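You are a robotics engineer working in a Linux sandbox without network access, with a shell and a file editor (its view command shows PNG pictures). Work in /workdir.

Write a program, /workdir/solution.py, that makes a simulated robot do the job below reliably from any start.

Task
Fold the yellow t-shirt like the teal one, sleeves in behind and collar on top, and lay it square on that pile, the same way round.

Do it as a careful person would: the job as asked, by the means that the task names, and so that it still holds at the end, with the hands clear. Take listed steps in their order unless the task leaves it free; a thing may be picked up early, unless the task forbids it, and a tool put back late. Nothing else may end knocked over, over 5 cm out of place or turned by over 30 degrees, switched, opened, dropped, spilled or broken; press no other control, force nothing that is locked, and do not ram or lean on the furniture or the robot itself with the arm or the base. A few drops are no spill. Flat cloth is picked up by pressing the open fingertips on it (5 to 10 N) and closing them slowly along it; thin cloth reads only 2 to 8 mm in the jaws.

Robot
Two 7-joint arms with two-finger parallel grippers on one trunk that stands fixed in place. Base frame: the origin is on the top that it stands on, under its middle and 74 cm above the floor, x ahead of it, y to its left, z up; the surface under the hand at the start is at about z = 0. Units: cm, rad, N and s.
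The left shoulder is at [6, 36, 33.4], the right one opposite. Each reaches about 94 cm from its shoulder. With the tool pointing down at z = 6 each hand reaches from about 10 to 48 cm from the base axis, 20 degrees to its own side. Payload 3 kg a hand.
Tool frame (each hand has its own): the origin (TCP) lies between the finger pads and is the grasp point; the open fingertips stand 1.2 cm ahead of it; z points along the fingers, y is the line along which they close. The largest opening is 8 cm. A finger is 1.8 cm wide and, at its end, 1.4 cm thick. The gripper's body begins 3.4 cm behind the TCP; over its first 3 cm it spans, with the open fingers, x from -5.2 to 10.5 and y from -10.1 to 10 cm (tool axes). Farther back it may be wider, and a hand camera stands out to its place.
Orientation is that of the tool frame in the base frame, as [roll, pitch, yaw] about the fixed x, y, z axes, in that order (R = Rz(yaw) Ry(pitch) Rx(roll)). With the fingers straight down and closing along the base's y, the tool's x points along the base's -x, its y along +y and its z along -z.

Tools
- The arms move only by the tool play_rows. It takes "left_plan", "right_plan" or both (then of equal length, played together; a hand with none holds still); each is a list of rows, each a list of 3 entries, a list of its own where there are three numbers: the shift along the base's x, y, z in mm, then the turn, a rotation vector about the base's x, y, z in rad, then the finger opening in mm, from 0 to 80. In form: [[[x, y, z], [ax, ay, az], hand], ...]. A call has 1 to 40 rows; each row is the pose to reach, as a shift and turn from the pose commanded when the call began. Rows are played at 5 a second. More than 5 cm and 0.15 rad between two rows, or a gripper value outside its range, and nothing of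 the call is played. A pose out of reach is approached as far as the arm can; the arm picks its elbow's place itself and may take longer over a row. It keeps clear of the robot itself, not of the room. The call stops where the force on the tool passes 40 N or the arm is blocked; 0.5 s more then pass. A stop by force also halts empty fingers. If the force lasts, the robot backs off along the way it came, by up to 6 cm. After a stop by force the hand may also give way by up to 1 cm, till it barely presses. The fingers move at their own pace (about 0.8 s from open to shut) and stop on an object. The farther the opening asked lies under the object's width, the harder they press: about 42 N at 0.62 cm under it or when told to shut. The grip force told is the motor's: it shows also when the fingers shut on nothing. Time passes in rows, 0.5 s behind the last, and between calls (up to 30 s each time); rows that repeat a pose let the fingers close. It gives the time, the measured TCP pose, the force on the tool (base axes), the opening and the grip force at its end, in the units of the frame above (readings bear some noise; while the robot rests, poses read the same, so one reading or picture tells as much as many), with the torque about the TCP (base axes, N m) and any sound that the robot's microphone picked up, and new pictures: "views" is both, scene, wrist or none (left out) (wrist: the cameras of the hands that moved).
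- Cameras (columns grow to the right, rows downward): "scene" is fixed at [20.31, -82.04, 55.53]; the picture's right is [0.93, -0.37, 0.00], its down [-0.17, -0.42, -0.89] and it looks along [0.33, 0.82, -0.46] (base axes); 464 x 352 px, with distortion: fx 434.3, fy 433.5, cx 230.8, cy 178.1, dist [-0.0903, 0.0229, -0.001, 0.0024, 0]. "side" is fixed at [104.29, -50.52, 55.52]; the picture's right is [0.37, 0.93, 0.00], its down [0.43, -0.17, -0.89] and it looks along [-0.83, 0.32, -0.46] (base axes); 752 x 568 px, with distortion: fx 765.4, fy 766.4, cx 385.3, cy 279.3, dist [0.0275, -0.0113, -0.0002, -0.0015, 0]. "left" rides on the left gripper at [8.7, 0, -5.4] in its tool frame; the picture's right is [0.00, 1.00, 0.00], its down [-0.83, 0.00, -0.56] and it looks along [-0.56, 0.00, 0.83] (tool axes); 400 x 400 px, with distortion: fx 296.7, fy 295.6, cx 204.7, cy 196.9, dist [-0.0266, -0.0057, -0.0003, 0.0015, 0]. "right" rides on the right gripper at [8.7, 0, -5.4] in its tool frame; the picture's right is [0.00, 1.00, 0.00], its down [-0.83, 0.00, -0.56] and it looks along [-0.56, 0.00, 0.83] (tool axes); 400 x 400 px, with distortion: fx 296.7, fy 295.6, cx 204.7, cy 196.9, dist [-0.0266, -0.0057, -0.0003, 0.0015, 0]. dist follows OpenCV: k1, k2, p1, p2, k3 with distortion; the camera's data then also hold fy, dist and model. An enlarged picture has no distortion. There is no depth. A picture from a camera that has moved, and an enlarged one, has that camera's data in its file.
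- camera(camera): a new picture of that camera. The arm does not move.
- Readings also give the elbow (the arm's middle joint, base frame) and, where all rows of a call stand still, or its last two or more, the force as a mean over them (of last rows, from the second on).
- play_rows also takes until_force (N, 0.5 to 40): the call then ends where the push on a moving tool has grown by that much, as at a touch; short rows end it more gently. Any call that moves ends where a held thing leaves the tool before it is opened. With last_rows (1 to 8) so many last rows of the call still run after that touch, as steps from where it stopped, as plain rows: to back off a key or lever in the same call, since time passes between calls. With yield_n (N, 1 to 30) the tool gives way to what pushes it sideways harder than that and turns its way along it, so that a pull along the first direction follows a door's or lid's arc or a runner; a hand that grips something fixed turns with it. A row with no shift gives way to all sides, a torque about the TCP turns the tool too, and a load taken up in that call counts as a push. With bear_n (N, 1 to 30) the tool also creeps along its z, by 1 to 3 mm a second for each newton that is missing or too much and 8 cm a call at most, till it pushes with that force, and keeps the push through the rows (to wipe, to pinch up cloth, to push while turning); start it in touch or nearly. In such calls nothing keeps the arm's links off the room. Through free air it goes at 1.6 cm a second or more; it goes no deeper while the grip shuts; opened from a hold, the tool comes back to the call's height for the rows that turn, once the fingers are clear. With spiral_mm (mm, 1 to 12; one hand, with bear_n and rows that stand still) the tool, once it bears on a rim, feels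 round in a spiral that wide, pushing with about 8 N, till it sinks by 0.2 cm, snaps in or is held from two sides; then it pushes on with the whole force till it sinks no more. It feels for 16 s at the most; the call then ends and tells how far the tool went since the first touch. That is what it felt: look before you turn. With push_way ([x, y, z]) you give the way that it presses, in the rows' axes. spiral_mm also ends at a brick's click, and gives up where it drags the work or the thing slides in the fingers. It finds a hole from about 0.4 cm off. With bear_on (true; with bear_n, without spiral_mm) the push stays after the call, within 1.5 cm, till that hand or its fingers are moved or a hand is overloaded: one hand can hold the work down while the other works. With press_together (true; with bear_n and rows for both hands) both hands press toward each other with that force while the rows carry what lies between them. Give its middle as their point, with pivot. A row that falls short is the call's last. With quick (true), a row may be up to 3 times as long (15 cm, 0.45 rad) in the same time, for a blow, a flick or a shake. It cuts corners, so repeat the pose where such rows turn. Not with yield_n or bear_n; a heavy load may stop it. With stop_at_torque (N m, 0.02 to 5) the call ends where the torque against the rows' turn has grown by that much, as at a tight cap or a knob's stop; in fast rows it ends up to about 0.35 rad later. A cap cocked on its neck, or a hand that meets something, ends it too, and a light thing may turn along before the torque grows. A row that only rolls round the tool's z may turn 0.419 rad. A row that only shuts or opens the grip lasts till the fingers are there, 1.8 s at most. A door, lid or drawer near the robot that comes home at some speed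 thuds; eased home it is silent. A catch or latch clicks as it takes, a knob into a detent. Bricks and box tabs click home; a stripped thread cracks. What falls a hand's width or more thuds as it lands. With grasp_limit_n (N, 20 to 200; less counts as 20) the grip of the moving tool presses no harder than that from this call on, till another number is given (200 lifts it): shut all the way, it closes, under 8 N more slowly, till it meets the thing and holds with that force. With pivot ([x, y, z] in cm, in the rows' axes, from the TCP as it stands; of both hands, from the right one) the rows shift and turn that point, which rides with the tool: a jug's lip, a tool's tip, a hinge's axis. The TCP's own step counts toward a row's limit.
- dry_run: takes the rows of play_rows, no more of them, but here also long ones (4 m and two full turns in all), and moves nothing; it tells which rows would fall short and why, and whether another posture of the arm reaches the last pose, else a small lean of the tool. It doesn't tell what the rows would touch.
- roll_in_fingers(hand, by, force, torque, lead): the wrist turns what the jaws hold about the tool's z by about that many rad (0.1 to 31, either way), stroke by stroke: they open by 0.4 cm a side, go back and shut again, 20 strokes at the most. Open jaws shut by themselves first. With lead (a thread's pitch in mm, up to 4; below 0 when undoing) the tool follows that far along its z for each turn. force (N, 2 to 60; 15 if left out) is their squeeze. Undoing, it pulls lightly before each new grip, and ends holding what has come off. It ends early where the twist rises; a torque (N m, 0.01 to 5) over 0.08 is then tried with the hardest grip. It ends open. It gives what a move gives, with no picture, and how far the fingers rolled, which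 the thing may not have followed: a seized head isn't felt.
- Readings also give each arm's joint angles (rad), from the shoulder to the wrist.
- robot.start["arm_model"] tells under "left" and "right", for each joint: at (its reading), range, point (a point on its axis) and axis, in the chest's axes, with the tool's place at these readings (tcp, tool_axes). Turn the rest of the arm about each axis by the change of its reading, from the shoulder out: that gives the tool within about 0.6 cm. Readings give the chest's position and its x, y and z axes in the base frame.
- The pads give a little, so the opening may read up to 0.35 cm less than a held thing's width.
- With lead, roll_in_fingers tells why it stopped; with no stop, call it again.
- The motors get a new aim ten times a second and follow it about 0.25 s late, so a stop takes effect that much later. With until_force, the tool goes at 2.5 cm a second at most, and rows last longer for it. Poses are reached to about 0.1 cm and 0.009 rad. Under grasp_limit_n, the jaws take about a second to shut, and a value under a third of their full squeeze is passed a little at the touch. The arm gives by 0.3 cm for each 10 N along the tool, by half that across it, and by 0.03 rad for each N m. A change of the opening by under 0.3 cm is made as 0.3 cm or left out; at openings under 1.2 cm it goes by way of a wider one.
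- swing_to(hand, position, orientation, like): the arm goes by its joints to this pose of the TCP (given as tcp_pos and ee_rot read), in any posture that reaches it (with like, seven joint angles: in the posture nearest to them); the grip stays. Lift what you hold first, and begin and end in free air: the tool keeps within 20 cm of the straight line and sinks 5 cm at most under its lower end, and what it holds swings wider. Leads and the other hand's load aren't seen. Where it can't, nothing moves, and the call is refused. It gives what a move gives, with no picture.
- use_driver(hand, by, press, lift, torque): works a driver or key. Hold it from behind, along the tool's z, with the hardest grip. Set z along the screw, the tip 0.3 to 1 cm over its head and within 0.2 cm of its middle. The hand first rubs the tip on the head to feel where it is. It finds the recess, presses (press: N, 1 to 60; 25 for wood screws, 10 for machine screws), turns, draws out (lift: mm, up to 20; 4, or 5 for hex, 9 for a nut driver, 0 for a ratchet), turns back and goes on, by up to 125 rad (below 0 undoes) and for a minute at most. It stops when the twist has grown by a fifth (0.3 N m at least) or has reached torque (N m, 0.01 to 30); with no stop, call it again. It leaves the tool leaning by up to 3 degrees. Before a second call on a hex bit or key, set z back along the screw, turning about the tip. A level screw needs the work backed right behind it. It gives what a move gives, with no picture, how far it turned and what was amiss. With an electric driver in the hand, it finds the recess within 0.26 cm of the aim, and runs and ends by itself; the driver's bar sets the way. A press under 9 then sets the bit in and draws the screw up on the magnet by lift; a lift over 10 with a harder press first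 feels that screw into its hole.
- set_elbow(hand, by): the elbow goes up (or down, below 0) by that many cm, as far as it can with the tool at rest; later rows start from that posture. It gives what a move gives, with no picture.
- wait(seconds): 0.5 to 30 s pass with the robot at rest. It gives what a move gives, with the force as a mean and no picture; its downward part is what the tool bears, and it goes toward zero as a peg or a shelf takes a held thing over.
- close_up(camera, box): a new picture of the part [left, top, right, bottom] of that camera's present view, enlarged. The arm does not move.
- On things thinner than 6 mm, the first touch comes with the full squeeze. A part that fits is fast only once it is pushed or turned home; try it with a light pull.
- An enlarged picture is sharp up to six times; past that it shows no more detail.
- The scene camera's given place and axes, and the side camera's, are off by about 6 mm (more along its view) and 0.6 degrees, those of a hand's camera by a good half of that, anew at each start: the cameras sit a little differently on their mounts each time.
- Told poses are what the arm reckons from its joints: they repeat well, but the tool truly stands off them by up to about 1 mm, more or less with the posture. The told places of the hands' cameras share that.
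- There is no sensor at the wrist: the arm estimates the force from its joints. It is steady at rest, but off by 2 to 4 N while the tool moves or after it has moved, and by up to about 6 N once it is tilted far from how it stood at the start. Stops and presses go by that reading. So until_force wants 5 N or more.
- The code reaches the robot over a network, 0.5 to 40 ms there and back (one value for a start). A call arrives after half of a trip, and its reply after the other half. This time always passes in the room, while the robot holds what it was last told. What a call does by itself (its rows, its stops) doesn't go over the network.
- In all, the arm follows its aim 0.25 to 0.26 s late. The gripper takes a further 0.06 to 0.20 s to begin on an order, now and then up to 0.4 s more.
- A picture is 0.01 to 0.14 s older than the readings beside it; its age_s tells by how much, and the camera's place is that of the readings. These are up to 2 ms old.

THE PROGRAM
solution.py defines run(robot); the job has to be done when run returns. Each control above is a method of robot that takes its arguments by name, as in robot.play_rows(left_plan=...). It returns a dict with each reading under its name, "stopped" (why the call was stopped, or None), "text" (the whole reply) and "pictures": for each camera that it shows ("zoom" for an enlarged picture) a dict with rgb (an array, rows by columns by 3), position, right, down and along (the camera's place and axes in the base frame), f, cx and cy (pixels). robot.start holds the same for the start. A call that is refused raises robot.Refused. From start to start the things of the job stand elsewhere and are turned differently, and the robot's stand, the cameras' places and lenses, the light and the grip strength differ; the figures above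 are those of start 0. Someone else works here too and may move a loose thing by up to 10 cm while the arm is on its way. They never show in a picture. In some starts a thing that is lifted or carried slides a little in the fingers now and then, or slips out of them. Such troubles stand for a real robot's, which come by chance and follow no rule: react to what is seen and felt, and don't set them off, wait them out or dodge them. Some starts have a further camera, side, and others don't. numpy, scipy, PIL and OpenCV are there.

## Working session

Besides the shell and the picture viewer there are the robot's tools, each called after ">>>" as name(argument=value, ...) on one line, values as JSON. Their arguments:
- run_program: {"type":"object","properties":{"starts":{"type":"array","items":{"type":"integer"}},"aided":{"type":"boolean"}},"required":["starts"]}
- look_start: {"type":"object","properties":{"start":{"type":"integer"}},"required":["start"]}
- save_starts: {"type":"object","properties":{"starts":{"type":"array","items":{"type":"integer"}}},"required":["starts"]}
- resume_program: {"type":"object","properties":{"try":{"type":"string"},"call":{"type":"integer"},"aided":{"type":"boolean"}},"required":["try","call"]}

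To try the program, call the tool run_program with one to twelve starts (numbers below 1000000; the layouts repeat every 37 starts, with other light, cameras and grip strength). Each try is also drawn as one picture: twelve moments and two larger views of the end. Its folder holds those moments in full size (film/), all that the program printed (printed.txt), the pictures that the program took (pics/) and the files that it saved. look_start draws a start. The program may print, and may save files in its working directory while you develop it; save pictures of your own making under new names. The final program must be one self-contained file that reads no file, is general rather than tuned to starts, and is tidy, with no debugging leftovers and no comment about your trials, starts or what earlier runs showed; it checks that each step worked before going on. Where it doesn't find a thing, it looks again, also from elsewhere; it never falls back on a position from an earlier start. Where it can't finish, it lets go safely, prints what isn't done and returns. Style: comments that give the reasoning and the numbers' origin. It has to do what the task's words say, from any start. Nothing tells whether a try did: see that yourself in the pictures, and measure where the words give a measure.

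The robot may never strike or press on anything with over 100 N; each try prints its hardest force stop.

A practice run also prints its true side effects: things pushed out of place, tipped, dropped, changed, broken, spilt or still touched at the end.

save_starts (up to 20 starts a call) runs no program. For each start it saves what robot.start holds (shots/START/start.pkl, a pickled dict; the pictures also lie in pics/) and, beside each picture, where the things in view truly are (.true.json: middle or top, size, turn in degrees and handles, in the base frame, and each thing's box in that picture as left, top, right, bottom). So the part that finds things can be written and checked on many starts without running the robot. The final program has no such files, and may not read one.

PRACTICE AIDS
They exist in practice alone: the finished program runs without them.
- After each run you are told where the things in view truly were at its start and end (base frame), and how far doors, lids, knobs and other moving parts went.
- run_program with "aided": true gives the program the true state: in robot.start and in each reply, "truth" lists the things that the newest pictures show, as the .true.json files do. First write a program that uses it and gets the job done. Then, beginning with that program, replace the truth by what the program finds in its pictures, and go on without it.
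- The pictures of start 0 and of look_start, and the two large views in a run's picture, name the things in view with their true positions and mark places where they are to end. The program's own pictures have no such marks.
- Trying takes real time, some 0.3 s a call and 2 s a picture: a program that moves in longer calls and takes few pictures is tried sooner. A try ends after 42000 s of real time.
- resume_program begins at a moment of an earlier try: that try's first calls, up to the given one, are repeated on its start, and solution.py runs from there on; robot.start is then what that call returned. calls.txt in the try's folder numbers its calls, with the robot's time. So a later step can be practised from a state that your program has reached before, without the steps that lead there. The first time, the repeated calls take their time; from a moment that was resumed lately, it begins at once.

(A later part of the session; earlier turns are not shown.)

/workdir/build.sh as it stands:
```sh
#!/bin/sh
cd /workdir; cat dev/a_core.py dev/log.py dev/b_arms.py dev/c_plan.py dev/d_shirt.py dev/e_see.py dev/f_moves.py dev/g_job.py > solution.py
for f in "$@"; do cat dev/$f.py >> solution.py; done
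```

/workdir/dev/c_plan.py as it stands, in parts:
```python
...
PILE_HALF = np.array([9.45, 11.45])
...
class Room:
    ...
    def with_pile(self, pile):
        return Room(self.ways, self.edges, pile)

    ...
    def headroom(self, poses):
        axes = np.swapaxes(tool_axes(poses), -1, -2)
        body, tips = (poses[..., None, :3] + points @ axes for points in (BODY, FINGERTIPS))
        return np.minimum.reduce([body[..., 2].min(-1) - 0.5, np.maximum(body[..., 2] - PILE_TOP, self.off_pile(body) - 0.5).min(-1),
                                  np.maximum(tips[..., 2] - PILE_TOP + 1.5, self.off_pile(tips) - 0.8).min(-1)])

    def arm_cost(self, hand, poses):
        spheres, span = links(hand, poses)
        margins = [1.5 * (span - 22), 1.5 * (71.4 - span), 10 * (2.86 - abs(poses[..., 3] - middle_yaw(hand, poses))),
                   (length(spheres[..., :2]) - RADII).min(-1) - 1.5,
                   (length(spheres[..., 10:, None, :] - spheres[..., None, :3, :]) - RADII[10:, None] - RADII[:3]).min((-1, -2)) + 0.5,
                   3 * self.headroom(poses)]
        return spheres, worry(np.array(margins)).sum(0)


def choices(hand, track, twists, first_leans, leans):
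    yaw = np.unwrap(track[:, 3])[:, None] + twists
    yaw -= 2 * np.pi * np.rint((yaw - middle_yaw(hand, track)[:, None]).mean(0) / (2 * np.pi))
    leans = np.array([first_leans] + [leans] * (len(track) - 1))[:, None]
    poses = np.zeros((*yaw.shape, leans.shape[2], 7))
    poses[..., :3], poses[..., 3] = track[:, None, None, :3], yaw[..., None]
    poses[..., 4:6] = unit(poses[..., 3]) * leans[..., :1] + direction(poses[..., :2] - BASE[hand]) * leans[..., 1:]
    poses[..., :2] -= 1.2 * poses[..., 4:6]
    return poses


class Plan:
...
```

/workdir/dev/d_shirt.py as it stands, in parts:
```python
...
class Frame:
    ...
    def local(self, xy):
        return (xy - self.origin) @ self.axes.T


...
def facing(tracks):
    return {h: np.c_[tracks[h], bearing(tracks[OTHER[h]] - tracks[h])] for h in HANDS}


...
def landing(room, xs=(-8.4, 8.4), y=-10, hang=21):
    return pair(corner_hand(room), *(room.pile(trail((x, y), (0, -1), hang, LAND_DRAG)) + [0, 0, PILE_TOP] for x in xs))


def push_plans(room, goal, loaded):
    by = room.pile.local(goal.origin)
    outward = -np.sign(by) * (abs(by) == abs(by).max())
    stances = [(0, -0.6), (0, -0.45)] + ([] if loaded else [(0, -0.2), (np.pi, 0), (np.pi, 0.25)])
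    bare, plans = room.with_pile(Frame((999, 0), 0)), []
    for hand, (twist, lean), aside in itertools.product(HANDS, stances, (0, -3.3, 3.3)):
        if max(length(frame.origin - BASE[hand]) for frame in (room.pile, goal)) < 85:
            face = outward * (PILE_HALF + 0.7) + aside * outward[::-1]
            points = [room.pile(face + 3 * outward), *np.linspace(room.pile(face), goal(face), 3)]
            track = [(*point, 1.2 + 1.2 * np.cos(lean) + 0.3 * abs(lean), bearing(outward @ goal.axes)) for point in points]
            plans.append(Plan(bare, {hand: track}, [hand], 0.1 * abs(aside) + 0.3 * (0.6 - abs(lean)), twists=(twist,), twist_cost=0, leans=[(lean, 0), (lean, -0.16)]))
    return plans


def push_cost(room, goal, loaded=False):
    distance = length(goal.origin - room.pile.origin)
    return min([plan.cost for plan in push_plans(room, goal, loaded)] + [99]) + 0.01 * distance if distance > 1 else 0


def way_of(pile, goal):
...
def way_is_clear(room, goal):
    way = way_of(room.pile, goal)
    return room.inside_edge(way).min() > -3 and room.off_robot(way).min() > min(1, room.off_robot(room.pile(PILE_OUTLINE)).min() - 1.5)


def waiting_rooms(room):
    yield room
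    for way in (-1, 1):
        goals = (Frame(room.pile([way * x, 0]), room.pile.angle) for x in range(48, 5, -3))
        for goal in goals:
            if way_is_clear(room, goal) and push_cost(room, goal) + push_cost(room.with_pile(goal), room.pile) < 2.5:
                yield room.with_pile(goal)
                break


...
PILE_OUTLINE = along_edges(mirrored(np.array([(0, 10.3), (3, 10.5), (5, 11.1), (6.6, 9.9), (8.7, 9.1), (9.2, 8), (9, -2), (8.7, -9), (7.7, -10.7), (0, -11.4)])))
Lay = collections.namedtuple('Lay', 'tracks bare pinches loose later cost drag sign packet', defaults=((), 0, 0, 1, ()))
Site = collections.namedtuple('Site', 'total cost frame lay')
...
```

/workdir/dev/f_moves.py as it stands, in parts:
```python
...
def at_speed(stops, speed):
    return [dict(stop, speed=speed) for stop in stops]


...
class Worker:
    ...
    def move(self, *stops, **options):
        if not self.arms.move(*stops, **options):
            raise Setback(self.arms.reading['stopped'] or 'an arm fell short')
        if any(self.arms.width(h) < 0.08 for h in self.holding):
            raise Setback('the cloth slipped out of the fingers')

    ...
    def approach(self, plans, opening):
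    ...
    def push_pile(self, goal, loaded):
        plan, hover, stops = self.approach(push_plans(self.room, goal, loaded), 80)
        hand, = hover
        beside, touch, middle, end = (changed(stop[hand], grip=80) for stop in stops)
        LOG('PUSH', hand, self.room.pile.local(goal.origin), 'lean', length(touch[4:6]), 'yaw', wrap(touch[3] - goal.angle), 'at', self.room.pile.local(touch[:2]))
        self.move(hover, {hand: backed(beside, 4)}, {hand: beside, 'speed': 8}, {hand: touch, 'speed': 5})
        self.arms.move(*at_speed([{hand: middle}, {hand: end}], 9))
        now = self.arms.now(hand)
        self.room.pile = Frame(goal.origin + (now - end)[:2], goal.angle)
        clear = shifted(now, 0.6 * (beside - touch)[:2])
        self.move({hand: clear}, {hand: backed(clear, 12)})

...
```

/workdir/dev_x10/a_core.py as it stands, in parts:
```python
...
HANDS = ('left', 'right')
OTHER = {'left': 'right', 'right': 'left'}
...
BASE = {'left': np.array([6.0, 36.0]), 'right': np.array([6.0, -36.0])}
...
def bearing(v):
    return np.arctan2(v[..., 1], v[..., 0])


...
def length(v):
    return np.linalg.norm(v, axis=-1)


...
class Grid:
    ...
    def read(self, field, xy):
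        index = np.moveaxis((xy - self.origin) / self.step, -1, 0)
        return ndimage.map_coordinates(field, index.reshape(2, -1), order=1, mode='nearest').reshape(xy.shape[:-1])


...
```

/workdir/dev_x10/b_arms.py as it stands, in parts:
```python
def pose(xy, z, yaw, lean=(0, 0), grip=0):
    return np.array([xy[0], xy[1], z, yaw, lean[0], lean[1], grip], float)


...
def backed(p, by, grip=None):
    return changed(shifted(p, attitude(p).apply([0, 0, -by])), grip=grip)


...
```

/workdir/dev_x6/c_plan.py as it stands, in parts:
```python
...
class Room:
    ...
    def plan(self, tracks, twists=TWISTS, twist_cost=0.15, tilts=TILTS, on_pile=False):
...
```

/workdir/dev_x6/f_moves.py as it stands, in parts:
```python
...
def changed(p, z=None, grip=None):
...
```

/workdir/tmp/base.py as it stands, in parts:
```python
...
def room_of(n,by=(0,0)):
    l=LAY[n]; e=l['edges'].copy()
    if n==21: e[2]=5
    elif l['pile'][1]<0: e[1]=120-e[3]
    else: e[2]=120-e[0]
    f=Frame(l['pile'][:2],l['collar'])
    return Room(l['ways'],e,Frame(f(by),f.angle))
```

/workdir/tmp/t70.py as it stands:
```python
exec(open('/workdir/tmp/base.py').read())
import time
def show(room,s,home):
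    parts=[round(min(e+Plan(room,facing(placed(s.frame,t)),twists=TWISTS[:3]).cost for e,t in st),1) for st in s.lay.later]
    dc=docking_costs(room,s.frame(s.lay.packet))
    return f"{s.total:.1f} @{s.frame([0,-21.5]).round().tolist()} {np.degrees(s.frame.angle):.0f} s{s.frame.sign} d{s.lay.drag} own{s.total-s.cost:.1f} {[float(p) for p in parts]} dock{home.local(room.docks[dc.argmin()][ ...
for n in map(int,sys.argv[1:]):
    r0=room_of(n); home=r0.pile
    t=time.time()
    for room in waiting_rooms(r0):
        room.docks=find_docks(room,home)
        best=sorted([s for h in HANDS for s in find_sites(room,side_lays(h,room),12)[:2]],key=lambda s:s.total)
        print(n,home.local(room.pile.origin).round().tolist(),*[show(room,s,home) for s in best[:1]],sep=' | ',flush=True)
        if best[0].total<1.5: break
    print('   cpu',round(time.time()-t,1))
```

```bash
cd /workdir && python - <<'E'
import re
def sub(f,a,b):
    s=open(f).read(); assert s.count(a)==1,(f,a,s.count(a)); open(f,'w').write(s.replace(a,b))
s=open('dev/d_shirt.py').read()
i=s.index('def push_plans'); j=s.index('def push_cost')
s=s[:i]+'''def push_plans(room, goal, loaded):
    by = room.pile.local(goal.origin)
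    outward = -np.sign(by) * (abs(by) == abs(by).max())
    across = outward[::-1] * [-1, 1]
    in_line = outward * (PILE_HALF + 0.7) + across * np.clip(-(by @ across) / abs(by).max() * PILE_HALF @ abs(outward), -4, 4)
    bare, plans = room.with_pile(Frame((999, 0), 0)), []
    for hand, stance in itertools.product(HANDS, PUSH_STANCES[:3] if loaded else PUSH_STANCES):
        if max(length(frame.origin - BASE[hand]) for frame in (room.pile, goal)) < 85:
            lean = (stance.sideways * across - stance.ahead * outward) @ goal.axes
            for aside in (0, -2.5, 2.5) if stance.opening else (0.8 * np.sign(stance.sideways),):
                face = in_line + aside * across
                points = [room.pile(face + 3 * outward), *np.linspace(room.pile(face), goal(face), 4)]
                track = [pose(point, stance.z, bearing(outward @ goal.axes), lean, stance.opening) for point in points]
                cost = 0.1 * abs(aside) + (0 if stance.opening else 0.03 * length(by))
                plans.append(Plan(bare, {hand: track}, [hand], cost, twists=(stance.twist,), twist_cost=0, leans=[(0, 0)]))
    return plans


'''+s[j:]
s=s.replace("Lay = collections","""Stance = collections.namedtuple('Stance', 'twist ahead sideways z opening')
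PUSH_STANCES = [Stance(0, 0.45, 0, 1.85, 80), Stance(0, 0.4, 0.27, 2.05, 0), Stance(0, 0.4, -0.27, 2.05, 0),
                Stance(0, 0, 0, 2.3, 80), Stance(np.pi, 0, 0, 2.3, 80), Stance(np.pi, 0.25, 0, 1.9, 80)]
Lay = collections""",1)
open('dev/d_shirt.py','w').write(s)
sub('dev/c_plan.py','''    poses[..., :3], poses[..., 3] = track[:, None, None, :3], yaw[..., None]
    poses[..., 4:6] = unit''','''    poses[..., :track.shape[1]] = track[:, None, None]
    poses[..., 3] = yaw[..., None]
    poses[..., 4:6] += unit''')
sub('dev/c_plan.py','''                   3 * self.headroom(poses)]''','''                   length(spheres[..., 10, :] - np.append(BASE[OTHER[hand]], 33.4)) - 18, 3 * self.headroom(poses)]''')
sub('dev/f_moves.py','''        plan, hover, stops = self.approach(push_plans(self.room, goal, loaded), 80)
        hand, = hover
        beside, touch, middle, end = (changed(stop[hand], grip=80) for stop in stops)
''','''        plan, hover, stops = self.approach(push_plans(self.room, goal, loaded), 80)
        hand, = hover
        beside, touch, *_, end = (stop[hand] for stop in stops)
''')
sub('dev/f_moves.py','''self.arms.move(*at_speed([{hand: middle}, {hand: end}], 9))''','''self.arms.move({hand: end, 'speed': 9})''')
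sub('dev/f_moves.py','''self.move({hand: clear}, {hand: backed(clear, 12)})''','''self.move({hand: clear}, {hand: backed(clear, 12, 80)})''')
E
cat > tmp/t82.py <<'E'
exec(open('/workdir/tmp/base.py').read())
def best(room,goal,loaded):
    ps=push_plans(room,goal,loaded)
    if not ps: return '-'
    p=min(ps,key=lambda p:p.cost); h=p.moving[0]; q=p.stops[1][h]
    return f"{p.cost:.1f}{h[0]}{int(q[6])}/{length(q[4:6]):.2f}"
for n in map(int,sys.argv[1:]):
    r=room_of(n); home=r.pile
    if home.origin[1]<0:
        o=[]
        for by in ((0,13),(2.6,13),(0,17),(3.4,17),(0,21),(4.2,21)):
            t=r.with_pile(Frame(home(by),home.angle))
            o.append(f"{by} L{Plan(t, facing(landing(t)), (), twist_cost=0.5).cost:.1f} {best(r,t.pile,False)} {best(t,home,True)}")
        print(n,*o,sep=' | ')
    else:
        o=[]
        for x in (-42,-39,-36,-33,-30,-27,-24,12,18):
            t=r.with_pile(Frame(home((x,0)),home.angle))
            if way_is_clear(r,t.pile): o.append(f"{x}: {best(r,t.pile,False)} {best(t,home,False)}")
        print(n,*o,sep=' | ')
E
OMP_NUM_THREADS=1 python tmp/t82.py 0 3 4 11 18 20 30 35 15 21 1 2 5 6 8 10 13 16 23 34
```

```text
0 | (0, 13) L0.6 1.4r0/0.48 0.3r80/0.45 | (2.6, 13) L0.4 1.6r0/0.48 0.3r80/0.45 | (0, 17) L0.1 1.8r0/0.48 0.3r80/0.45 | (3.4, 17) L0.1 1.7r0/0.48 0.3r80/0.45 | (0, 21) L0.1 2.6r80/0.45 0.3r80/0.45 | (4.2, 21) L0.1 2.4r0/0.48 0.3r80/0.45
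3 | (0, 13) L0.1 0.2r80/0.25 0.3r80/0.45 | (2.6, 13) L0.1 0.4r80/0.45 0.3r80/0.45 | (0, 17) L0.1 0.2r80/0.25 0.3r80/0.45 | (3.4, 17) L0.1 0.4r80/0.25 0.3r80/0.45 | (0, 21) L0.1 0.2r80/0.25 0.3r80/0.45 | (4.2, 21) L0.1 0.4r80/0.25 0.3r80/0.45
4 | (0, 13) L0.9 2.8r0/0.48 0.3r80/0.45 | (2.6, 13) L0.6 3.3r0/0.48 0.3r80/0.45 | (0, 17) L0.3 2.9r0/0.48 0.3r80/0.45 | (3.4, 17) L0.2 3.1r0/0.48 0.3r80/0.45 | (0, 21) L0.1 3.3r0/0.48 0.3r80/0.45 | (4.2, 21) L0.1 3.4r0/0.48 0.3r80/0.45
11 | (0, 13) L0.8 18.4r0/0.48 0.3r80/0.45 | (2.6, 13) L0.6 32.6r0/0.48 0.3r80/0.45 | (0, 17) L0.3 19.2r0/0.48 0.3r80/0.45 | (3.4, 17) L0.1 32.3r0/0.48 0.3r80/0.45 | (0, 21) L0.1 16.7r0/0.48 0.3r80/0.45 | (4.2, 21) L0.1 31.4r0/0.48 0.3r80/0.45
18 | (0, 13) L0.7 15.3r0/0.48 0.3r80/0.45 | (2.6, 13) L0.7 23.3r0/0.48 0.3r80/0.45 | (0, 17) L0.3 15.5r0/0.48 0.3r80/0.45 | (3.4, 17) L0.1 21.6r0/0.48 0.3r80/0.45 | (0, 21) L0.1 14.5r0/0.48 0.3r80/0.45 | (4.2, 21) L0.1 21.8r0/0.48 0.3r80/0.45
20 | (0, 13) L0.9 6.4r0/0.48 0.3r80/0.45 | (2.6, 13) L0.6 9.0r0/0.48 0.3r80/0.45 | (0, 17) L0.3 6.5r0/0.48 0.3r80/0.45 | (3.4, 17) L0.1 8.5r0/0.48 0.3r80/0.45 | (0, 21) L0.1 6.6r0/0.48 0.3r80/0.45 | (4.2, 21) L0.1 8.7r0/0.48 0.3r80/0.45
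30 | (0, 13) L2.1 1.0r0/0.48 0.3r80/0.45 | (2.6, 13) L1.5 1.0r0/0.48 0.3r80/0.45 | (0, 17) L0.6 1.3r0/0.48 0.3r80/0.45 | (3.4, 17) L0.4 1.2r0/0.48 0.3r80/0.45 | (0, 21) L0.2 1.7r0/0.48 0.3r80/0.45 | (4.2, 21) L0.1 1.3r80/0.45 0.3r80/0.45
35 | (0, 13) L1.6 1.1r0/0.48 0.3r80/0.45 | (2.6, 13) L4.0 1.0r0/0.48 0.3r80/0.45 | (0, 17) L1.0 1.6r0/0.48 0.3r80/0.45 | (3.4, 17) L1.2 1.2r0/0.48 0.3r80/0.45 | (0, 21) L0.5 2.0r0/0.48 0.3r80/0.45 | (4.2, 21) L0.2 1.3r0/0.48 0.3r80/0.45
15 | (0, 13) L0.7 0.0r80/0.00 0.3r80/0.45 | (2.6, 13) L3.0 0.0r80/0.00 0.3r80/0.45 | (0, 17) L0.2 0.0r80/0.00 0.3r80/0.45 | (3.4, 17) L0.4 0.0r80/0.00 0.3r80/0.45 | (0, 21) L0.1 0.0r80/0.00 0.3r80/0.45 | (4.2, 21) L0.2 0.0r80/0.00 0.3r80/0.45
21 | -42: 0.0l80/0.00 0.0r80/0.00 | -39: 0.0l80/0.00 0.0r80/0.00 | -36: 0.0l80/0.00 0.0r80/0.00 | -33: 0.0l80/0.00 0.0r80/0.00 | -30: 0.0l80/0.00 0.0r80/0.00 | -27: 0.0l80/0.00 0.0l80/0.00 | -24: 0.0l80/0.00 0.0l80/0.00
1 | -42: 0.0l80/0.00 6.8l80/0.00 | -39: 0.0l80/0.00 0.9l80/0.00 | -36: 0.0l80/0.00 0.1l80/0.00 | -33: 0.0l80/0.00 0.0l80/0.00 | -30: 0.0l80/0.00 0.0l80/0.00 | -27: 0.0l80/0.00 0.0l80/0.00 | -24: 0.0l80/0.00 0.0l80/0.00 | 12: 0.0l80/0.00 0.0l80/0.00
2 | -39: 0.0l80/0.00 58.3l80/0.00 | -36: 0.0l80/0.00 10.5l80/0.00 | -33: 0.0l80/0.00 2.5l80/0.00 | -30: 0.0l80/0.00 0.6l80/0.00 | -27: 0.0l80/0.00 0.1l80/0.00 | -24: 0.0l80/0.00 0.0l80/0.00 | 12: 0.0l80/0.00 0.0l80/0.00
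5 | -42: 0.0l80/0.00 0.0l80/0.00 | -39: 0.0l80/0.00 0.0l80/0.00 | -36: 0.0l80/0.00 0.0l80/0.00 | -33: 0.0l80/0.00 0.0l80/0.00 | -30: 0.0l80/0.00 0.0l80/0.00 | -27: 0.0l80/0.00 0.0l80/0.00 | -24: 0.0l80/0.00 0.0l80/0.00 | 12: 0.0l80/0.00 0.0l80/0.00
6 | -42: 0.0l80/0.00 0.0l80/0.00 | -39: 0.0l80/0.00 0.0l80/0.00 | -36: 0.0l80/0.00 0.0l80/0.00 | -33: 0.0l80/0.00 0.0l80/0.00 | -30: 0.0l80/0.00 0.0l80/0.00 | -27: 0.0l80/0.00 0.0l80/0.00 | -24: 0.0l80/0.00 0.0l80/0.00 | 12: 0.0l80/0.00 0.0l80/0.00
8 | -42: 0.0l80/0.00 491.5l80/0.00 | -39: 0.0l80/0.00 44.4l80/0.00 | -36: 0.0l80/0.00 4.1l80/0.00 | -33: 0.0l80/0.00 0.4l80/0.00 | -30: 0.0l80/0.00 0.0l80/0.00 | -27: 0.0l80/0.00 0.0l80/0.00 | -24: 0.0l80/0.00 0.0l80/0.00 | 12: 0.0l80/0.00 0.0l80/0.00
10 | -39: 0.0l80/0.00 0.0l80/0.00 | -36: 0.0l80/0.00 0.0l80/0.00 | -33: 0.0l80/0.00 0.0l80/0.00 | -30: 0.0l80/0.00 0.0l80/0.00 | -27: 0.0l80/0.00 0.0l80/0.00 | -24: 0.0l80/0.00 0.0l80/0.00 | 12: 0.0l80/0.00 0.0l80/0.00 | 18: 0.0l80/0.00 0.0l80/0.00
13 | -42: 0.0l80/0.00 688.3l80/0.00 | -39: 0.0l80/0.00 462.6l80/0.00 | -36: 0.0l80/0.00 43.9l80/0.00 | -33: 0.0l80/0.00 4.2l80/0.00 | -30: 0.0l80/0.00 0.4l80/0.00 | -27: 0.0l80/0.00 0.0l80/0.00 | -24: 0.0l80/0.00 0.0l80/0.00 | 12: 0.0r80/0.00 0.0l80/0.00
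16 | -42: 0.0l80/0.00 9.4l80/0.00 | -39: 0.0l80/0.00 1.5l80/0.00 | -36: 0.0l80/0.00 0.3l80/0.00 | -33: 0.0l80/0.00 0.0l80/0.00 | -30: 0.0l80/0.00 0.0l80/0.00 | -27: 0.0l80/0.00 0.0l80/0.00 | -24: 0.0l80/0.00 0.0l80/0.00 | 12: 0.0l80/0.00 0.0l80/0.00
23 | -42: 0.0l80/0.00 14.9l80/0.00 | -39: 0.0l80/0.00 1.6l80/0.00 | -36: 0.0l80/0.00 0.1l80/0.00 | -33: 0.0l80/0.00 0.0l80/0.00 | -30: 0.0l80/0.00 0.0l80/0.00 | -27: 0.0l80/0.00 0.0l80/0.00 | -24: 0.0l80/0.00 0.0l80/0.00 | 12: 0.0l80/0.00 0.0l80/0.00
34 | -42: 0.0l80/0.00 19.0l80/0.00 | -39: 0.0l80/0.00 3.2l80/0.00 | -36: 0.0l80/0.00 0.7l80/0.00 | -33: 0.0l80/0.00 0.1l80/0.00 | -30: 0.0l80/0.00 0.0l80/0.00 | -27: 0.0l80/0.00 0.0l80/0.00 | -24: 0.0l80/0.00 0.0l80/0.00 | 12: 0.0r80/0.00 0.0l80/0.00
```

```bash
cd /workdir && python - <<'E'
def sub(f,a,b):
    s=open(f).read(); assert s.count(a)==1,(f,a,s.count(a)); open(f,'w').write(s.replace(a,b))
sub('dev/d_shirt.py',"Stance(0, 0.4, 0.27, 2.05, 0), Stance(0, 0.4, -0.27, 2.05, 0)","Stance(0, 0.45, 0.28, 2.05, 0), Stance(0, 0.45, -0.28, 2.05, 0)")
sub('dev/d_shirt.py',"(0.8 * np.sign","(0.5 * np.sign")
sub('dev/d_shirt.py',"room.pile(face + 3 * outward)","room.pile(face + 2.3 * outward)")
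sub('dev/d_shirt.py',"return min([plan.cost for plan in push_plans(room, goal, loaded)] + [99]) + 0.01 * distance if distance > 1 else 0","return min([plan.cost for plan in push_plans(room, goal, loaded)] + [3.5]) + 0.01 * distance if distance > 1 else 0")
sub('dev/d_shirt.py',"push_cost(room.with_pile(goal), room.pile) < 2.5","push_cost(room.with_pile(goal), room.pile) < 1.1")
sub('dev/f_moves.py',"{hand: touch, 'speed': 5}","{hand: touch, 'speed': 6}")
E
OMP_NUM_THREADS=1 python tmp/t82.py 0 4 11 20 35; OMP_NUM_THREADS=1 python tmp/t70.py 1 2 5 6 8 10 13 16 23 34 11 0 30
```

```text
0 | (0, 13) L0.6 1.3r0/0.53 0.3r80/0.45 | (2.6, 13) L0.4 1.3r0/0.53 0.3r80/0.45 | (0, 17) L0.1 1.7r0/0.53 0.3r80/0.45 | (3.4, 17) L0.1 1.6r0/0.53 0.3r80/0.45 | (0, 21) L0.1 2.7r80/0.45 0.3r80/0.45 | (4.2, 21) L0.1 2.4r0/0.53 0.3r80/0.45
4 | (0, 13) L0.9 1.8r0/0.53 0.3r80/0.45 | (2.6, 13) L0.6 1.9r0/0.53 0.3r80/0.45 | (0, 17) L0.3 2.2r0/0.53 0.3r80/0.45 | (3.4, 17) L0.2 2.0r0/0.53 0.3r80/0.45 | (0, 21) L0.1 2.9r0/0.53 0.3r80/0.45 | (4.2, 21) L0.1 2.4r0/0.53 0.3r80/0.45
11 | (0, 13) L0.8 9.0r0/0.53 0.3r80/0.45 | (2.6, 13) L0.6 13.1r0/0.53 0.3r80/0.45 | (0, 17) L0.3 9.2r0/0.53 0.3r80/0.45 | (3.4, 17) L0.1 12.3r0/0.53 0.3r80/0.45 | (0, 21) L0.1 9.1r0/0.53 0.3r80/0.45 | (4.2, 21) L0.1 12.6r0/0.53 0.3r80/0.45
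20 | (0, 13) L0.9 3.4r0/0.53 0.3r80/0.45 | (2.6, 13) L0.6 4.0r0/0.53 0.3r80/0.45 | (0, 17) L0.3 3.6r0/0.53 0.3r80/0.45 | (3.4, 17) L0.1 3.7r0/0.53 0.3r80/0.45 | (0, 21) L0.1 4.3r0/0.53 0.3r80/0.45 | (4.2, 21) L0.1 4.1r0/0.53 0.3r80/0.45
35 | (0, 13) L1.6 1.2r0/0.53 0.3r80/0.45 | (2.6, 13) L4.0 1.2r0/0.53 0.3r80/0.45 | (0, 17) L1.0 1.4r0/0.53 0.3r80/0.45 | (3.4, 17) L1.2 1.3r0/0.53 0.3r80/0.45 | (0, 21) L0.5 1.7r0/0.53 0.3r80/0.45 | (4.2, 21) L0.2 1.4r0/0.53 0.3r80/0.45
1 | [0.0, 0.0] | 3.6 @[24.0, 6.0] 130 s-1 d14 own0.7 [0.3, 1.0, 1.2] dock[0.0, 0.0] 0.1
1 | [-36.0, -0.0] | 2.1 @[38.0, 22.0] 70 s-1 d14 own0.1 [0.1, 0.4, 0.7] dock[-21.0, -0.0] 0.4
1 | [12.0, 0.0] | 5.4 @[26.0, 2.0] 70 s-1 d14 own0.5 [0.2, 0.7, 0.1] dock[12.0, 0.0] 0.4
   cpu 22.1
2 | [0.0, 0.0] | 6.8 @[22.0, 0.0] 280 s1 d14 own0.5 [0.8, 2.2, 0.3] dock[0.0, 0.0] 0.0
2 | [-30.0, -0.0] | 4.6 @[44.0, 22.0] 320 s-1 d9 own0.2 [0.7, 0.7, 0.2] dock[-15.0, 0.0] 1.1
2 | [12.0, -0.0] | 2.9 @[26.0, 6.0] 130 s-1 d9 own0.4 [0.2, 0.5, 0.8] dock[12.0, -0.0] 0.3
   cpu 20.4
5 | [0.0, 0.0] | 5.8 @[34.0, 22.0] 270 s1 d14 own0.5 [0.3, 2.0, 0.7] dock[0.0, 0.0] 0.1
5 | [-48.0, -0.0] | 4.0 @[34.0, 26.0] 70 s-1 d14 own0.1 [0.2, 0.8, 1.0] dock[-33.0, 0.0] 0.5
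5 | [12.0, -0.0] | 3.3 @[30.0, 20.0] 70 s-1 d14 own0.3 [0.3, 0.5, 1.2] dock[9.0, -0.0] 0.9
   cpu 23.3
6 | [0.0, 0.0] | 5.1 @[28.0, 16.0] 220 s1 d14 own0.2 [0.1, 0.9, 2.6] dock[0.0, 0.0] 0.0
6 | [-48.0, -0.0] | 6.8 @[46.0, 28.0] 20 s-1 d14 own0.2 [0.2, 2.0, 0.0] dock[-33.0, -0.0] 0.3
6 | [12.0, 0.0] | 3.2 @[32.0, 18.0] 60 s-1 d14 own0.1 [0.0, 0.5, 0.8] dock[9.0, 0.0] 1.3
   cpu 20.6
8 | [0.0, 0.0] | 7.5 @[22.0, 4.0] 120 s-1 d14 own1.2 [0.3, 0.9, 2.1] dock[3.0, -0.0] 0.5
8 | [-33.0, 0.0] | 2.0 @[38.0, 22.0] 60 s-1 d14 own0.0 [0.0, 0.6, 0.6] dock[-18.0, -0.0] 0.5
8 | [15.0, 0.0] | 5.7 @[26.0, 2.0] 70 s-1 d14 own0.5 [0.2, 0.7, 0.1] dock[15.0, 0.0] 0.5
   cpu 21.9
10 | [0.0, 0.0] | 9.3 @[24.0, -2.0] 240 s1 d14 own0.6 [0.1, 0.8, 0.5] dock[0.0, 0.0] 0.0
10 | [-39.0, 0.0] | 3.4 @[34.0, 28.0] 80 s-1 d14 own0.3 [0.2, 0.6, 1.1] dock[-27.0, -0.0] 0.3
10 | [18.0, -0.0] | 2.8 @[32.0, 18.0] 60 s-1 d14 own0.1 [0.0, 0.5, 0.8] dock[18.0, -0.0] 0.9
   cpu 22.0
13 | [0.0, 0.0] | 5.6 @[22.0, 0.0] 280 s1 d14 own0.5 [0.7, 2.2, 0.3] dock[0.0, 0.0] 0.0
13 | [-30.0, -0.0] | 3.5 @[46.0, 22.0] 320 s-1 d9 own0.1 [0.6, 0.4, 0.2] dock[-15.0, 0.0] 0.9
13 | [15.0, -0.0] | 5.1 @[24.0, 2.0] 70 s-1 d14 own0.8 [0.2, 1.4, 0.2] dock[15.0, -0.0] 1.1
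   cpu 21.0
16 | [0.0, 0.0] | 4.5 @[22.0, 0.0] 280 s1 d14 own0.5 [0.7, 1.4, 0.2] dock[0.0, 0.0] 0.0
16 | [-36.0, -0.0] | 2.1 @[38.0, 22.0] 60 s-1 d14 own0.0 [0.0, 0.6, 0.6] dock[-21.0, -0.0] 0.5
16 | [15.0, -0.0] | 3.9 @[36.0, 14.0] 120 s1 d4 own0.2 [0.3, 0.2, 1.4] dock[15.0, -0.0] 0.7
   cpu 22.6
23 | [0.0, 0.0] | 3.8 @[26.0, 6.0] 130 s-1 d9 own0.4 [0.3, 0.5, 0.8] dock[3.0, -0.0] 0.5
23 | [-36.0, -0.0] | 2.2 @[36.0, 24.0] 60 s-1 d14 own0.1 [0.1, 0.7, 0.7] dock[-21.0, -0.0] 0.4
23 | [12.0, -0.0] | 4.2 @[24.0, 2.0] 70 s-1 d14 own0.8 [0.2, 1.3, 0.2] dock[12.0, -0.0] 0.4
   cpu 21.8
34 | [0.0, 0.0] | 11.5 @[22.0, 6.0] 130 s-1 d14 own1.3 [0.7, 1.6, 2.6] dock[3.0, -0.0] 0.5
34 | [-33.0, 0.0] | 3.1 @[36.0, 24.0] 60 s-1 d14 own0.1 [0.1, 1.0, 0.7] dock[-18.0, 0.0] 0.5
34 | [15.0, -0.0] | 9.2 @[26.0, 4.0] 70 s-1 d14 own0.7 [0.2, 1.0, 0.4] dock[15.0, -0.0] 0.6
   cpu 17.9
11 | [0.0, 0.0] | 1.0 @[32.0, -12.0] 150 s-1 d14 own0.1 [0.0, 0.2, 0.5] dock[3.0, 17.0] 0.0
   cpu 5.8
0 | [0.0, 0.0] | 1.2 @[34.0, -16.0] 140 s-1 d14 own0.1 [0.0, 0.3, 0.6] dock[3.0, 13.0] 0.0
   cpu 6.2
30 | [0.0, 0.0] | 2.0 @[30.0, -16.0] 150 s-1 d14 own0.4 [0.0, 0.4, 0.8] dock[4.0, 21.0] 0.0
   cpu 5.1
```

```bash
cd /workdir && sed -i 's/^STARTS = .*/STARTS = [1, 16, 8, 13, 34, 11, 18, 20, 4, 35, 17, 30]/' dev/x12.py && ./build.sh x12 && python -c "import ast;ast.parse(open('solution.py').read())"
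```

```text
(no output)
```

>>> run_program(starts=[1,16,8,13,34,11,18,20,4,35,17,30], aided=true)

```text
start 1: the program ran to its end; ended at 80 s after 28 calls; force stops 0; side effects: none; picture: runs/023_start1/film.png
truly, at the start (base frame, cm): yellow t-shirt middle [27.6, 32.4, 2.8], its own corners (two of the hem, then the upper outer ends) [[31.4, 27.1, 0.2], [34.7, 35.6, 0.2], [34.1, 39.6, 0.1], [25.8, 23.3, 0.1]], the middle of its top edge [21.2, 40.4, 0.2], 21% lying open; folded teal t-shirt middle [50.1, 17.4, 3.1], turned 53.0 degrees; folded white t-shirt middle [49.6, 16.8, 1.0], turned 50.0 degrees
truly, at the end (base frame, cm): yellow t-shirt middle [27.6, 32.4, 2.8], its own corners (two of the hem, then the upper outer ends) [[31.4, 27.1, 0.2], [34.7, 35.6, 0.2], [34.1, 39.6, 0.1], [25.8, 23.3, 0.1]], the middle of its top edge [21.2, 40.4, 0.2], 21% lying open; folded teal t-shirt middle [50.5, 17.2, 3.1], turned 51.0 degrees; folded white t-shirt middle [50.2, 17.1, 1.0], turned 51.0 degrees

start 16: the program ran to its end; ended at 81 s after 32 calls; force stops 0; side effects: none; picture: runs/023_start16/film.png
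truly, at the start (base frame, cm): yellow t-shirt middle [27.8, 33.8, 2.8], its own corners (two of the hem, then the upper outer ends) [[32.0, 28.8, 0.2], [34.5, 37.6, 0.2], [33.5, 41.6, 0.1], [26.8, 24.5, 0.1]], the middle of its top edge [20.7, 41.1, 0.2], 20% lying open; folded teal t-shirt middle [48.5, 16.6, 3.1], turned 46.0 degrees; folded white t-shirt middle [48.4, 16.2, 1.0], turned 43.0 degrees
truly, at the end (base frame, cm): yellow t-shirt middle [27.8, 33.8, 2.8], its own corners (two of the hem, then the upper outer ends) [[32.0, 28.8, 0.2], [34.5, 37.6, 0.2], [33.5, 41.6, 0.1], [26.8, 24.5, 0.1]], the middle of its top edge [20.7, 41.1, 0.2], 20% lying open; folded teal t-shirt middle [49.3, 15.9, 3.1], turned 44.0 degrees; folded white t-shirt middle [49.4, 16.1, 1.0], turned 44.0 degrees

start 8: the program ran to its end; ended at 83 s after 31 calls; force stops 0; side effects: none; picture: runs/023_start8/film.png
truly, at the start (base frame, cm): yellow t-shirt middle [28.3, 37.1, 2.8], its own corners (two of the hem, then the upper outer ends) [[33.0, 32.5, 0.2], [34.7, 41.6, 0.2], [33.3, 45.4, 0.1], [28.2, 27.8, 0.1]], the middle of its top edge [20.5, 43.8, 0.2], 20% lying open; folded teal t-shirt middle [46.7, 14.3, 3.1], turned 51.0 degrees; folded white t-shirt middle [46.2, 13.8, 1.0], turned 48.0 degrees
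truly, at the end (base frame, cm): yellow t-shirt middle [28.3, 37.1, 2.8], its own corners (two of the hem, then the upper outer ends) [[33.0, 32.5, 0.2], [34.7, 41.6, 0.2], [33.3, 45.4, 0.1], [28.2, 27.8, 0.1]], the middle of its top edge [20.5, 43.8, 0.2], 20% lying open; folded teal t-shirt middle [47.2, 13.2, 3.1], turned 49.0 degrees; folded white t-shirt middle [46.9, 13.3, 1.0], turned 49.0 degrees

start 13: the program ran to its end; ended at 93 s after 31 calls; force stops 0; side effects: none; picture: runs/023_start13/film.png
truly, at the start (base frame, cm): yellow t-shirt middle [30.2, 34.6, 2.8], its own corners (two of the hem, then the upper outer ends) [[33.5, 29.0, 0.2], [37.5, 37.3, 0.2], [37.1, 41.3, 0.1], [27.7, 25.6, 0.1]], the middle of its top edge [24.4, 42.9, 0.2], 21% lying open; folded teal t-shirt middle [45.7, 11.0, 3.1], turned 49.0 degrees; folded white t-shirt middle [45.3, 10.6, 1.0], turned 47.0 degrees
truly, at the end (base frame, cm): yellow t-shirt middle [30.2, 34.6, 2.8], its own corners (two of the hem, then the upper outer ends) [[33.5, 29.0, 0.2], [37.5, 37.3, 0.2], [37.1, 41.3, 0.1], [27.7, 25.6, 0.1]], the middle of its top edge [24.4, 42.9, 0.2], 21% lying open; folded teal t-shirt middle [45.9, 11.0, 3.1], turned 48.0 degrees; folded white t-shirt middle [45.7, 11.1, 1.0], turned 48.0 degrees

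start 34: the program ran to its end; ended at 82 s after 29 calls; force stops 0; side effects: none; picture: runs/023_start34/film.png
truly, at the start (base frame, cm): yellow t-shirt middle [26.8, 39.0, 2.8], its own corners (two of the hem, then the upper outer ends) [[27.7, 32.5, 0.2], [34.5, 38.7, 0.2], [35.8, 42.6, 0.1], [21.0, 31.7, 0.1]], the middle of its top edge [24.7, 49.0, 0.2], 20% lying open; folded teal t-shirt middle [44.2, 18.1, 3.1], turned 49.0 degrees; folded white t-shirt middle [43.7, 17.8, 1.0], turned 46.0 degrees
truly, at the end (base frame, cm): yellow t-shirt middle [26.8, 39.0, 2.8], its own corners (two of the hem, then the upper outer ends) [[27.7, 32.5, 0.2], [34.5, 38.7, 0.2], [35.8, 42.6, 0.1], [21.0, 31.7, 0.1]], the middle of its top edge [24.7, 49.0, 0.2], 20% lying open; folded teal t-shirt middle [44.2, 17.9, 3.1], turned 47.0 degrees; folded white t-shirt middle [44.0, 18.0, 1.0], turned 47.0 degrees

start 11: the program ran to its end; ended at 80 s after 31 calls; force stops 0; side effects: child tee on the floor; picture: runs/023_start11/film.png
truly, at the start (base frame, cm): yellow t-shirt middle [43.7, -23.0, 2.8], its own corners (two of the hem, then the upper outer ends) [[37.8, -25.9, 0.2], [45.8, -30.4, 0.2], [49.9, -30.4, 0.1], [34.9, -19.8, 0.1]], the middle of its top edge [52.4, -17.8, 0.2], 21% lying open; folded teal t-shirt middle [25.7, -44.3, 3.1], turned -46.0 degrees; folded white t-shirt middle [25.4, -44.3, 1.0], turned -48.0 degrees
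truly, at the end (base frame, cm): yellow t-shirt middle [71.9, -55.2, -71.7], its own corners (two of the hem, then the upper outer ends) [[69.7, -66.7, -73.8], [72.7, -63.1, -70.7], [70.4, -62.9, -73.9], [61.4, -56.2, -73.7]], the middle of its top edge [78.7, -50.3, -73.8], 21% lying open; folded teal t-shirt middle [27.3, -45.1, 3.1], turned -36.0 degrees; folded white t-shirt middle [26.8, -44.4, 1.0], turned -39.0 degrees

start 18: the program ran to its end; ended at 65 s after 23 calls; force stops 0; side effects: child tee on the floor; picture: runs/023_start18/film.png
truly, at the start (base frame, cm): yellow t-shirt middle [39.7, -16.6, 2.8], its own corners (two of the hem, then the upper outer ends) [[33.2, -17.7, 0.2], [39.5, -24.3, 0.2], [43.4, -25.5, 0.1], [32.2, -11.0, 0.1]], the middle of its top edge [49.6, -14.2, 0.2], 20% lying open; folded teal t-shirt middle [25.7, -44.0, 3.1], turned -43.0 degrees; folded white t-shirt middle [25.3, -43.8, 1.0], turned -45.0 degrees
truly, at the end (base frame, cm): yellow t-shirt middle [69.6, 12.5, -71.5], its own corners (two of the hem, then the upper outer ends) [[63.8, 19.2, -73.0], [83.4, 12.5, -73.8], [68.1, 2.1, -73.9], [51.2, 10.4, -73.9]], the middle of its top edge [71.8, 19.0, -73.7], 24% lying open; folded teal t-shirt middle [26.7, -44.7, 3.1], turned -30.0 degrees; folded white t-shirt middle [26.1, -44.0, 1.0], turned -33.0 degrees

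start 20: the program ran to its end; ended at 62 s after 25 calls; force stops 0; side effects: child tee on the floor; picture: runs/023_start20/film.png
truly, at the start (base frame, cm): yellow t-shirt middle [50.2, -25.8, 2.8], its own corners (two of the hem, then the upper outer ends) [[43.8, -27.1, 0.2], [50.4, -33.5, 0.2], [54.4, -34.5, 0.1], [42.5, -20.5, 0.1]], the middle of its top edge [60.0, -22.9, 0.2], 20% lying open; folded teal t-shirt middle [25.9, -45.5, 3.1], turned -45.0 degrees; folded white t-shirt middle [25.6, -45.4, 1.0], turned -48.0 degrees
truly, at the end (base frame, cm): yellow t-shirt middle [12.5, -59.5, -72.8], its own corners (two of the hem, then the upper outer ends) [[-1.9, -77.9, -73.8], [-5.5, -58.5, -73.8], [9.1, -45.1, -72.5], [22.3, -59.3, -70.5]], the middle of its top edge [28.6, -51.4, -73.8], 48% lying open; folded teal t-shirt middle [27.4, -45.9, 3.1], turned -32.0 degrees; folded white t-shirt middle [26.8, -45.2, 1.0], turned -34.0 degrees

start 4: the program ran to its end; ended at 82 s after 31 calls; force stops 0; side effects: child tee on the floor; picture: runs/023_start4/film.png
truly, at the start (base frame, cm): yellow t-shirt middle [37.7, -17.4, 2.8], its own corners (two of the hem, then the upper outer ends) [[32.4, -21.1, 0.2], [40.9, -24.4, 0.2], [44.9, -23.8, 0.1], [28.6, -15.6, 0.1]], the middle of its top edge [45.6, -11.0, 0.2], 21% lying open; folded teal t-shirt middle [26.1, -46.5, 3.1], turned -44.0 degrees; folded white t-shirt middle [25.8, -46.4, 1.0], turned -47.0 degrees
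truly, at the end (base frame, cm): yellow t-shirt middle [12.9, -59.9, -73.0], its own corners (two of the hem, then the upper outer ends) [[-0.4, -77.6, -73.3], [-6.1, -59.3, -73.8], [7.7, -44.1, -72.3], [23.3, -58.7, -70.7]], the middle of its top edge [27.6, -50.2, -73.8], 53% lying open; folded teal t-shirt middle [27.2, -47.8, 3.1], turned -35.0 degrees; folded white t-shirt middle [26.6, -47.0, 1.0], turned -37.0 degrees

start 35: the program ran to its end; ended at 85 s after 38 calls; force stops 1, the hardest at 40 N; side effects: child tee on the floor; picture: runs/023_start35/film.png
truly, at the start (base frame, cm): yellow t-shirt middle [38.8, -27.5, 2.8], its own corners (two of the hem, then the upper outer ends) [[32.6, -29.7, 0.2], [40.0, -35.1, 0.2], [44.1, -35.5, 0.1], [30.4, -23.4, 0.1]], the middle of its top edge [48.1, -23.3, 0.2], 20% lying open; folded teal t-shirt middle [22.8, -51.0, 3.1], turned -43.0 degrees; folded white t-shirt middle [22.4, -50.8, 1.0], turned -45.0 degrees
truly, at the end (base frame, cm): yellow t-shirt middle [71.9, -63.0, -71.6], its own corners (two of the hem, then the upper outer ends) [[73.0, -74.3, -73.6], [71.5, -69.1, -72.0], [69.9, -68.1, -73.9], [59.0, -61.1, -73.0]], the middle of its top edge [80.9, -59.6, -73.8], 22% lying open; folded teal t-shirt middle [24.8, -51.3, 3.1], turned -32.0 degrees; folded white t-shirt middle [24.2, -50.6, 1.0], turned -35.0 degrees

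start 17: the program ran to its end; ended at 63 s after 22 calls; force stops 0; side effects: child tee on the floor; picture: runs/023_start17/film.png
truly, at the start (base frame, cm): yellow t-shirt middle [42.2, -18.7, 2.8], its own corners (two of the hem, then the upper outer ends) [[36.7, -22.2, 0.2], [45.1, -25.9, 0.2], [49.1, -25.4, 0.1], [33.1, -16.5, 0.1]], the middle of its top edge [50.3, -12.6, 0.2], 21% lying open; folded teal t-shirt middle [25.7, -44.5, 3.1], turned -42.0 degrees; folded white t-shirt middle [25.4, -44.3, 1.0], turned -45.0 degrees
truly, at the end (base frame, cm): yellow t-shirt middle [10.9, -58.5, -72.7], its own corners (two of the hem, then the upper outer ends) [[-4.9, -71.7, -73.6], [-5.7, -51.9, -73.2], [12.2, -44.0, -73.3], [24.8, -62.4, -73.2]], the middle of its top edge [21.2, -52.1, -73.6], 44% lying open; folded teal t-shirt middle [26.9, -44.9, 3.1], turned -31.0 degrees; folded white t-shirt middle [26.3, -44.1, 1.0], turned -33.0 degrees

start 30: the program ran to its end; ended at 60 s after 22 calls; force stops 0; side effects: child tee on the floor; picture: runs/023_start30/film.png
truly, at the start (base frame, cm): yellow t-shirt middle [39.8, -28.3, 2.8], its own corners (two of the hem, then the upper outer ends) [[35.6, -33.3, 0.2], [44.8, -34.3, 0.2], [48.5, -32.6, 0.1], [30.5, -29.0, 0.1]], the middle of its top edge [45.7, -20.0, 0.2], 21% lying open; folded teal t-shirt middle [24.3, -51.0, 3.1], turned -47.0 degrees; folded white t-shirt middle [24.1, -51.0, 1.0], turned -50.0 degrees
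truly, at the end (base frame, cm): yellow t-shirt middle [70.0, -64.1, -72.5], its own corners (two of the hem, then the upper outer ends) [[72.4, -71.2, -73.8], [71.7, -73.9, -73.8], [70.5, -66.5, -73.5], [53.2, -61.4, -73.9]], the middle of its top edge [75.0, -53.5, -73.7], 36% lying open; folded teal t-shirt middle [26.2, -51.2, 3.1], turned -36.0 degrees; folded white t-shirt middle [25.7, -50.4, 1.0], turned -38.0 degrees
```

```bash
cd /workdir && for s in 11 18 35 30; do echo "== $s"; grep -A2 -E '^PUSH |^   pile|^PUSHED TEAL ' runs/023_start$s/log.txt | sed -E 's/ e([0-9]+) q(\[[^]]*\])/ e\1/; s/real=[0-9]+ //' | grep -v -E '^--|     \||PICS|TRUTH|TEALW|swing|plan cost' | cut -c1-130; done
```

```text
== 11
PUSH right [3.4, 17.0] lean 0.53 yaw -3.14 at [-2.45, -12.69]
m8 t=45.8 rows=9 r:[15.1, -51.8, 2.1, -2.3, 0.1, 0.5] F[-1.9, -0.3, 0.6] w0.0 e2  
m9 t=48.3 rows=10 r:[29.5, -42.0, 2.1, -2.3, 0.1, 0.5] F[0.2, 0.0, -0.3] w0.0 e3  
   pile 0.14 ([-3.2, 0.1], np.float64(10.8))
PUSHED TEAL [38.0, -32.2, 3.1] -35.0
PUSH left [3.1, -0.8] lean 0.0 yaw -1.57 at [-10.15, 2.45]
m14 t=62.4 rows=9 l:[30.9, -24.6, 2.3, -0.8, -0.0, 0.0] F[0.1, 0.4, -0.5] w8.0 e1  
m15 t=63.5 rows=3 l:[34.6, -25.9, 2.3, -0.8, -0.0, 0.0] F[-0.2, 1.4, -1.3] w8.0 e1  
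   pile 0.13 ([0.5, 0.2], np.float64(-0.3))
PUSHED TEAL [40.6, -34.8, 3.1] -46.0
PUSH right [-3.87, -17.2] lean 0.45 yaw 0.0 at [2.57, 12.69]
m20 t=73.9 rows=9 r:[51.3, -27.8, 1.8, 0.8, -0.3, -0.3] F[-0.3, 0.5, -0.1] w8.0 e2  
m21 t=76.5 rows=10 r:[36.5, -37.2, 1.9, 0.8, -0.3, -0.3] F[-0.8, 1.3, 0.2] w8.0 e2  
   pile 0.1 ([1.7, 0.3], np.float64(9.6))
PUSHED TEAL [27.3, -45.1, 3.1] -36.0
END [1.72, 0.37]
== 18
PUSH right [3.4, 17.0] lean 0.53 yaw -3.14 at [-2.45, -12.69]
m9 t=46.2 rows=9 r:[14.9, -52.0, 2.1, -2.3, 0.1, 0.5] F[-0.7, -1.0, 1.1] w0.0 e2  
m10 t=48.7 rows=10 r:[28.9, -41.5, 2.0, -2.3, 0.1, 0.5] F[-1.1, -1.3, 2.7] w0.0 e3  
   pile 0.13 ([-2.0, 0.3], np.float64(8.3))
PUSHED TEAL [38.2, -32.2, 3.1] -34.0
PUSH right [-3.9, -16.97] lean 0.45 yaw 0.0 at [2.71, 12.68]
m14 t=59.1 rows=9 r:[47.1, -23.1, 1.8, 0.8, -0.3, -0.3] F[-1.0, 1.7, -2.1] w7.99 e1  
m15 t=61.6 rows=10 r:[35.6, -36.5, 1.9, 0.8, -0.3, -0.3] F[0.4, 1.8, -1.0] w7.99 e1  
   pile 0.12 ([1.4, 0.1], np.float64(12.3))
PUSHED TEAL [26.7, -44.7, 3.1] -30.0
END [1.41, 0.07]
== 35
PUSH right [4.2, 21.0] lean 0.45 yaw -3.14 at [0.21, -12.69]
m8 t=40.9 rows=9 r:[15.0, -60.6, 1.9, -2.3, 0.3, 0.3] F[1.0, 0.8, 1.2] w7.99 e4  
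m9 t=42.2 rows=12 r:[18.6, -57.8, 2.0, -2.3, 0.3, 0.3] F[1.2, -0.9, 1.0] w7.99 ERR16.9 e3  stopped in row 4 (right hand): the forc
   pile 0.13 ([-0.6, 0.1], np.float64(0.6))
PUSHED TEAL [26.4, -47.4, 3.1] -43.0
PUSH right [4.11, 16.44] lean 0.53 yaw -3.14 at [-3.04, -12.69]
m13 t=51.5 rows=9 r:[15.8, -55.3, 2.0, -2.3, 0.1, 0.5] F[2.6, -0.5, -1.2] w0.0 e2  
m14 t=54.0 rows=10 r:[29.7, -45.5, 2.1, -2.3, 0.1, 0.5] F[0.4, 0.1, 0.2] w0.0 e2  
   pile 0.16 ([-3.0, 0.4], np.float64(10.5))
PUSHED TEAL [38.1, -35.5, 3.1] -32.0
PUSH left [2.9, -0.91] lean 0.0 yaw -1.57 at [-10.15, 2.98]
m19 t=66.6 rows=10 l:[31.2, -27.9, 2.3, -0.7, -0.0, -0.0] F[-0.4, 1.3, -1.3] w7.99 e1  
m20 t=67.7 rows=3 l:[34.8, -29.0, 2.3, -0.7, -0.0, -0.0] F[-1.0, 1.0, -1.4] w7.99 e1  
   pile 0.13 ([0.3, 0.2], np.float64(-0.0))
PUSHED TEAL [40.7, -38.0, 3.1] -43.0
PUSH right [-4.52, -21.18] lean 0.45 yaw 0.0 at [2.44, 12.69]
m25 t=77.9 rows=9 r:[50.9, -30.3, 1.8, 0.8, -0.3, -0.3] F[3.9, 0.0, -0.7] w7.97 e2  
m26 t=80.9 rows=12 r:[33.5, -43.0, 1.9, 0.8, -0.3, -0.3] F[3.9, -0.3, 0.9] w7.97 e3  
   pile 0.15 ([1.3, 0.4], np.float64(10.5))
PUSHED TEAL [24.8, -51.3, 3.1] -32.0
END [1.28, 0.46]
== 30
PUSH right [3.4, 17.0] lean 0.53 yaw -3.14 at [-2.45, -12.69]
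m8 t=40.7 rows=9 r:[13.4, -57.1, 2.0, -2.4, 0.1, 0.5] F[-0.2, 1.0, 2.4] w0.0 e1  
m9 t=43.4 rows=10 r:[28.2, -47.8, 2.1, -2.4, 0.1, 0.5] F[-1.5, 0.2, 3.9] w0.0 e2  
   pile 0.13 ([-0.8, 0.8], np.float64(6.8))
PUSHED TEAL [38.8, -39.8, 3.1] -41.0
PUSH right [-4.73, -17.5] lean 0.45 yaw 0.0 at [3.16, 12.69]
m13 t=53.7 rows=9 r:[49.7, -31.9, 1.8, 0.8, -0.3, -0.3] F[4.3, 2.4, 2.0] w7.97 e2  
m14 t=56.4 rows=11 r:[35.7, -43.7, 1.8, 0.8, -0.3, -0.3] F[2.6, 3.9, 1.0] w7.97 e3  
   pile 0.13 ([1.6, 0.3], np.float64(11.7))
PUSHED TEAL [26.2, -51.2, 3.1] -36.0
END [1.67, 0.33]
```

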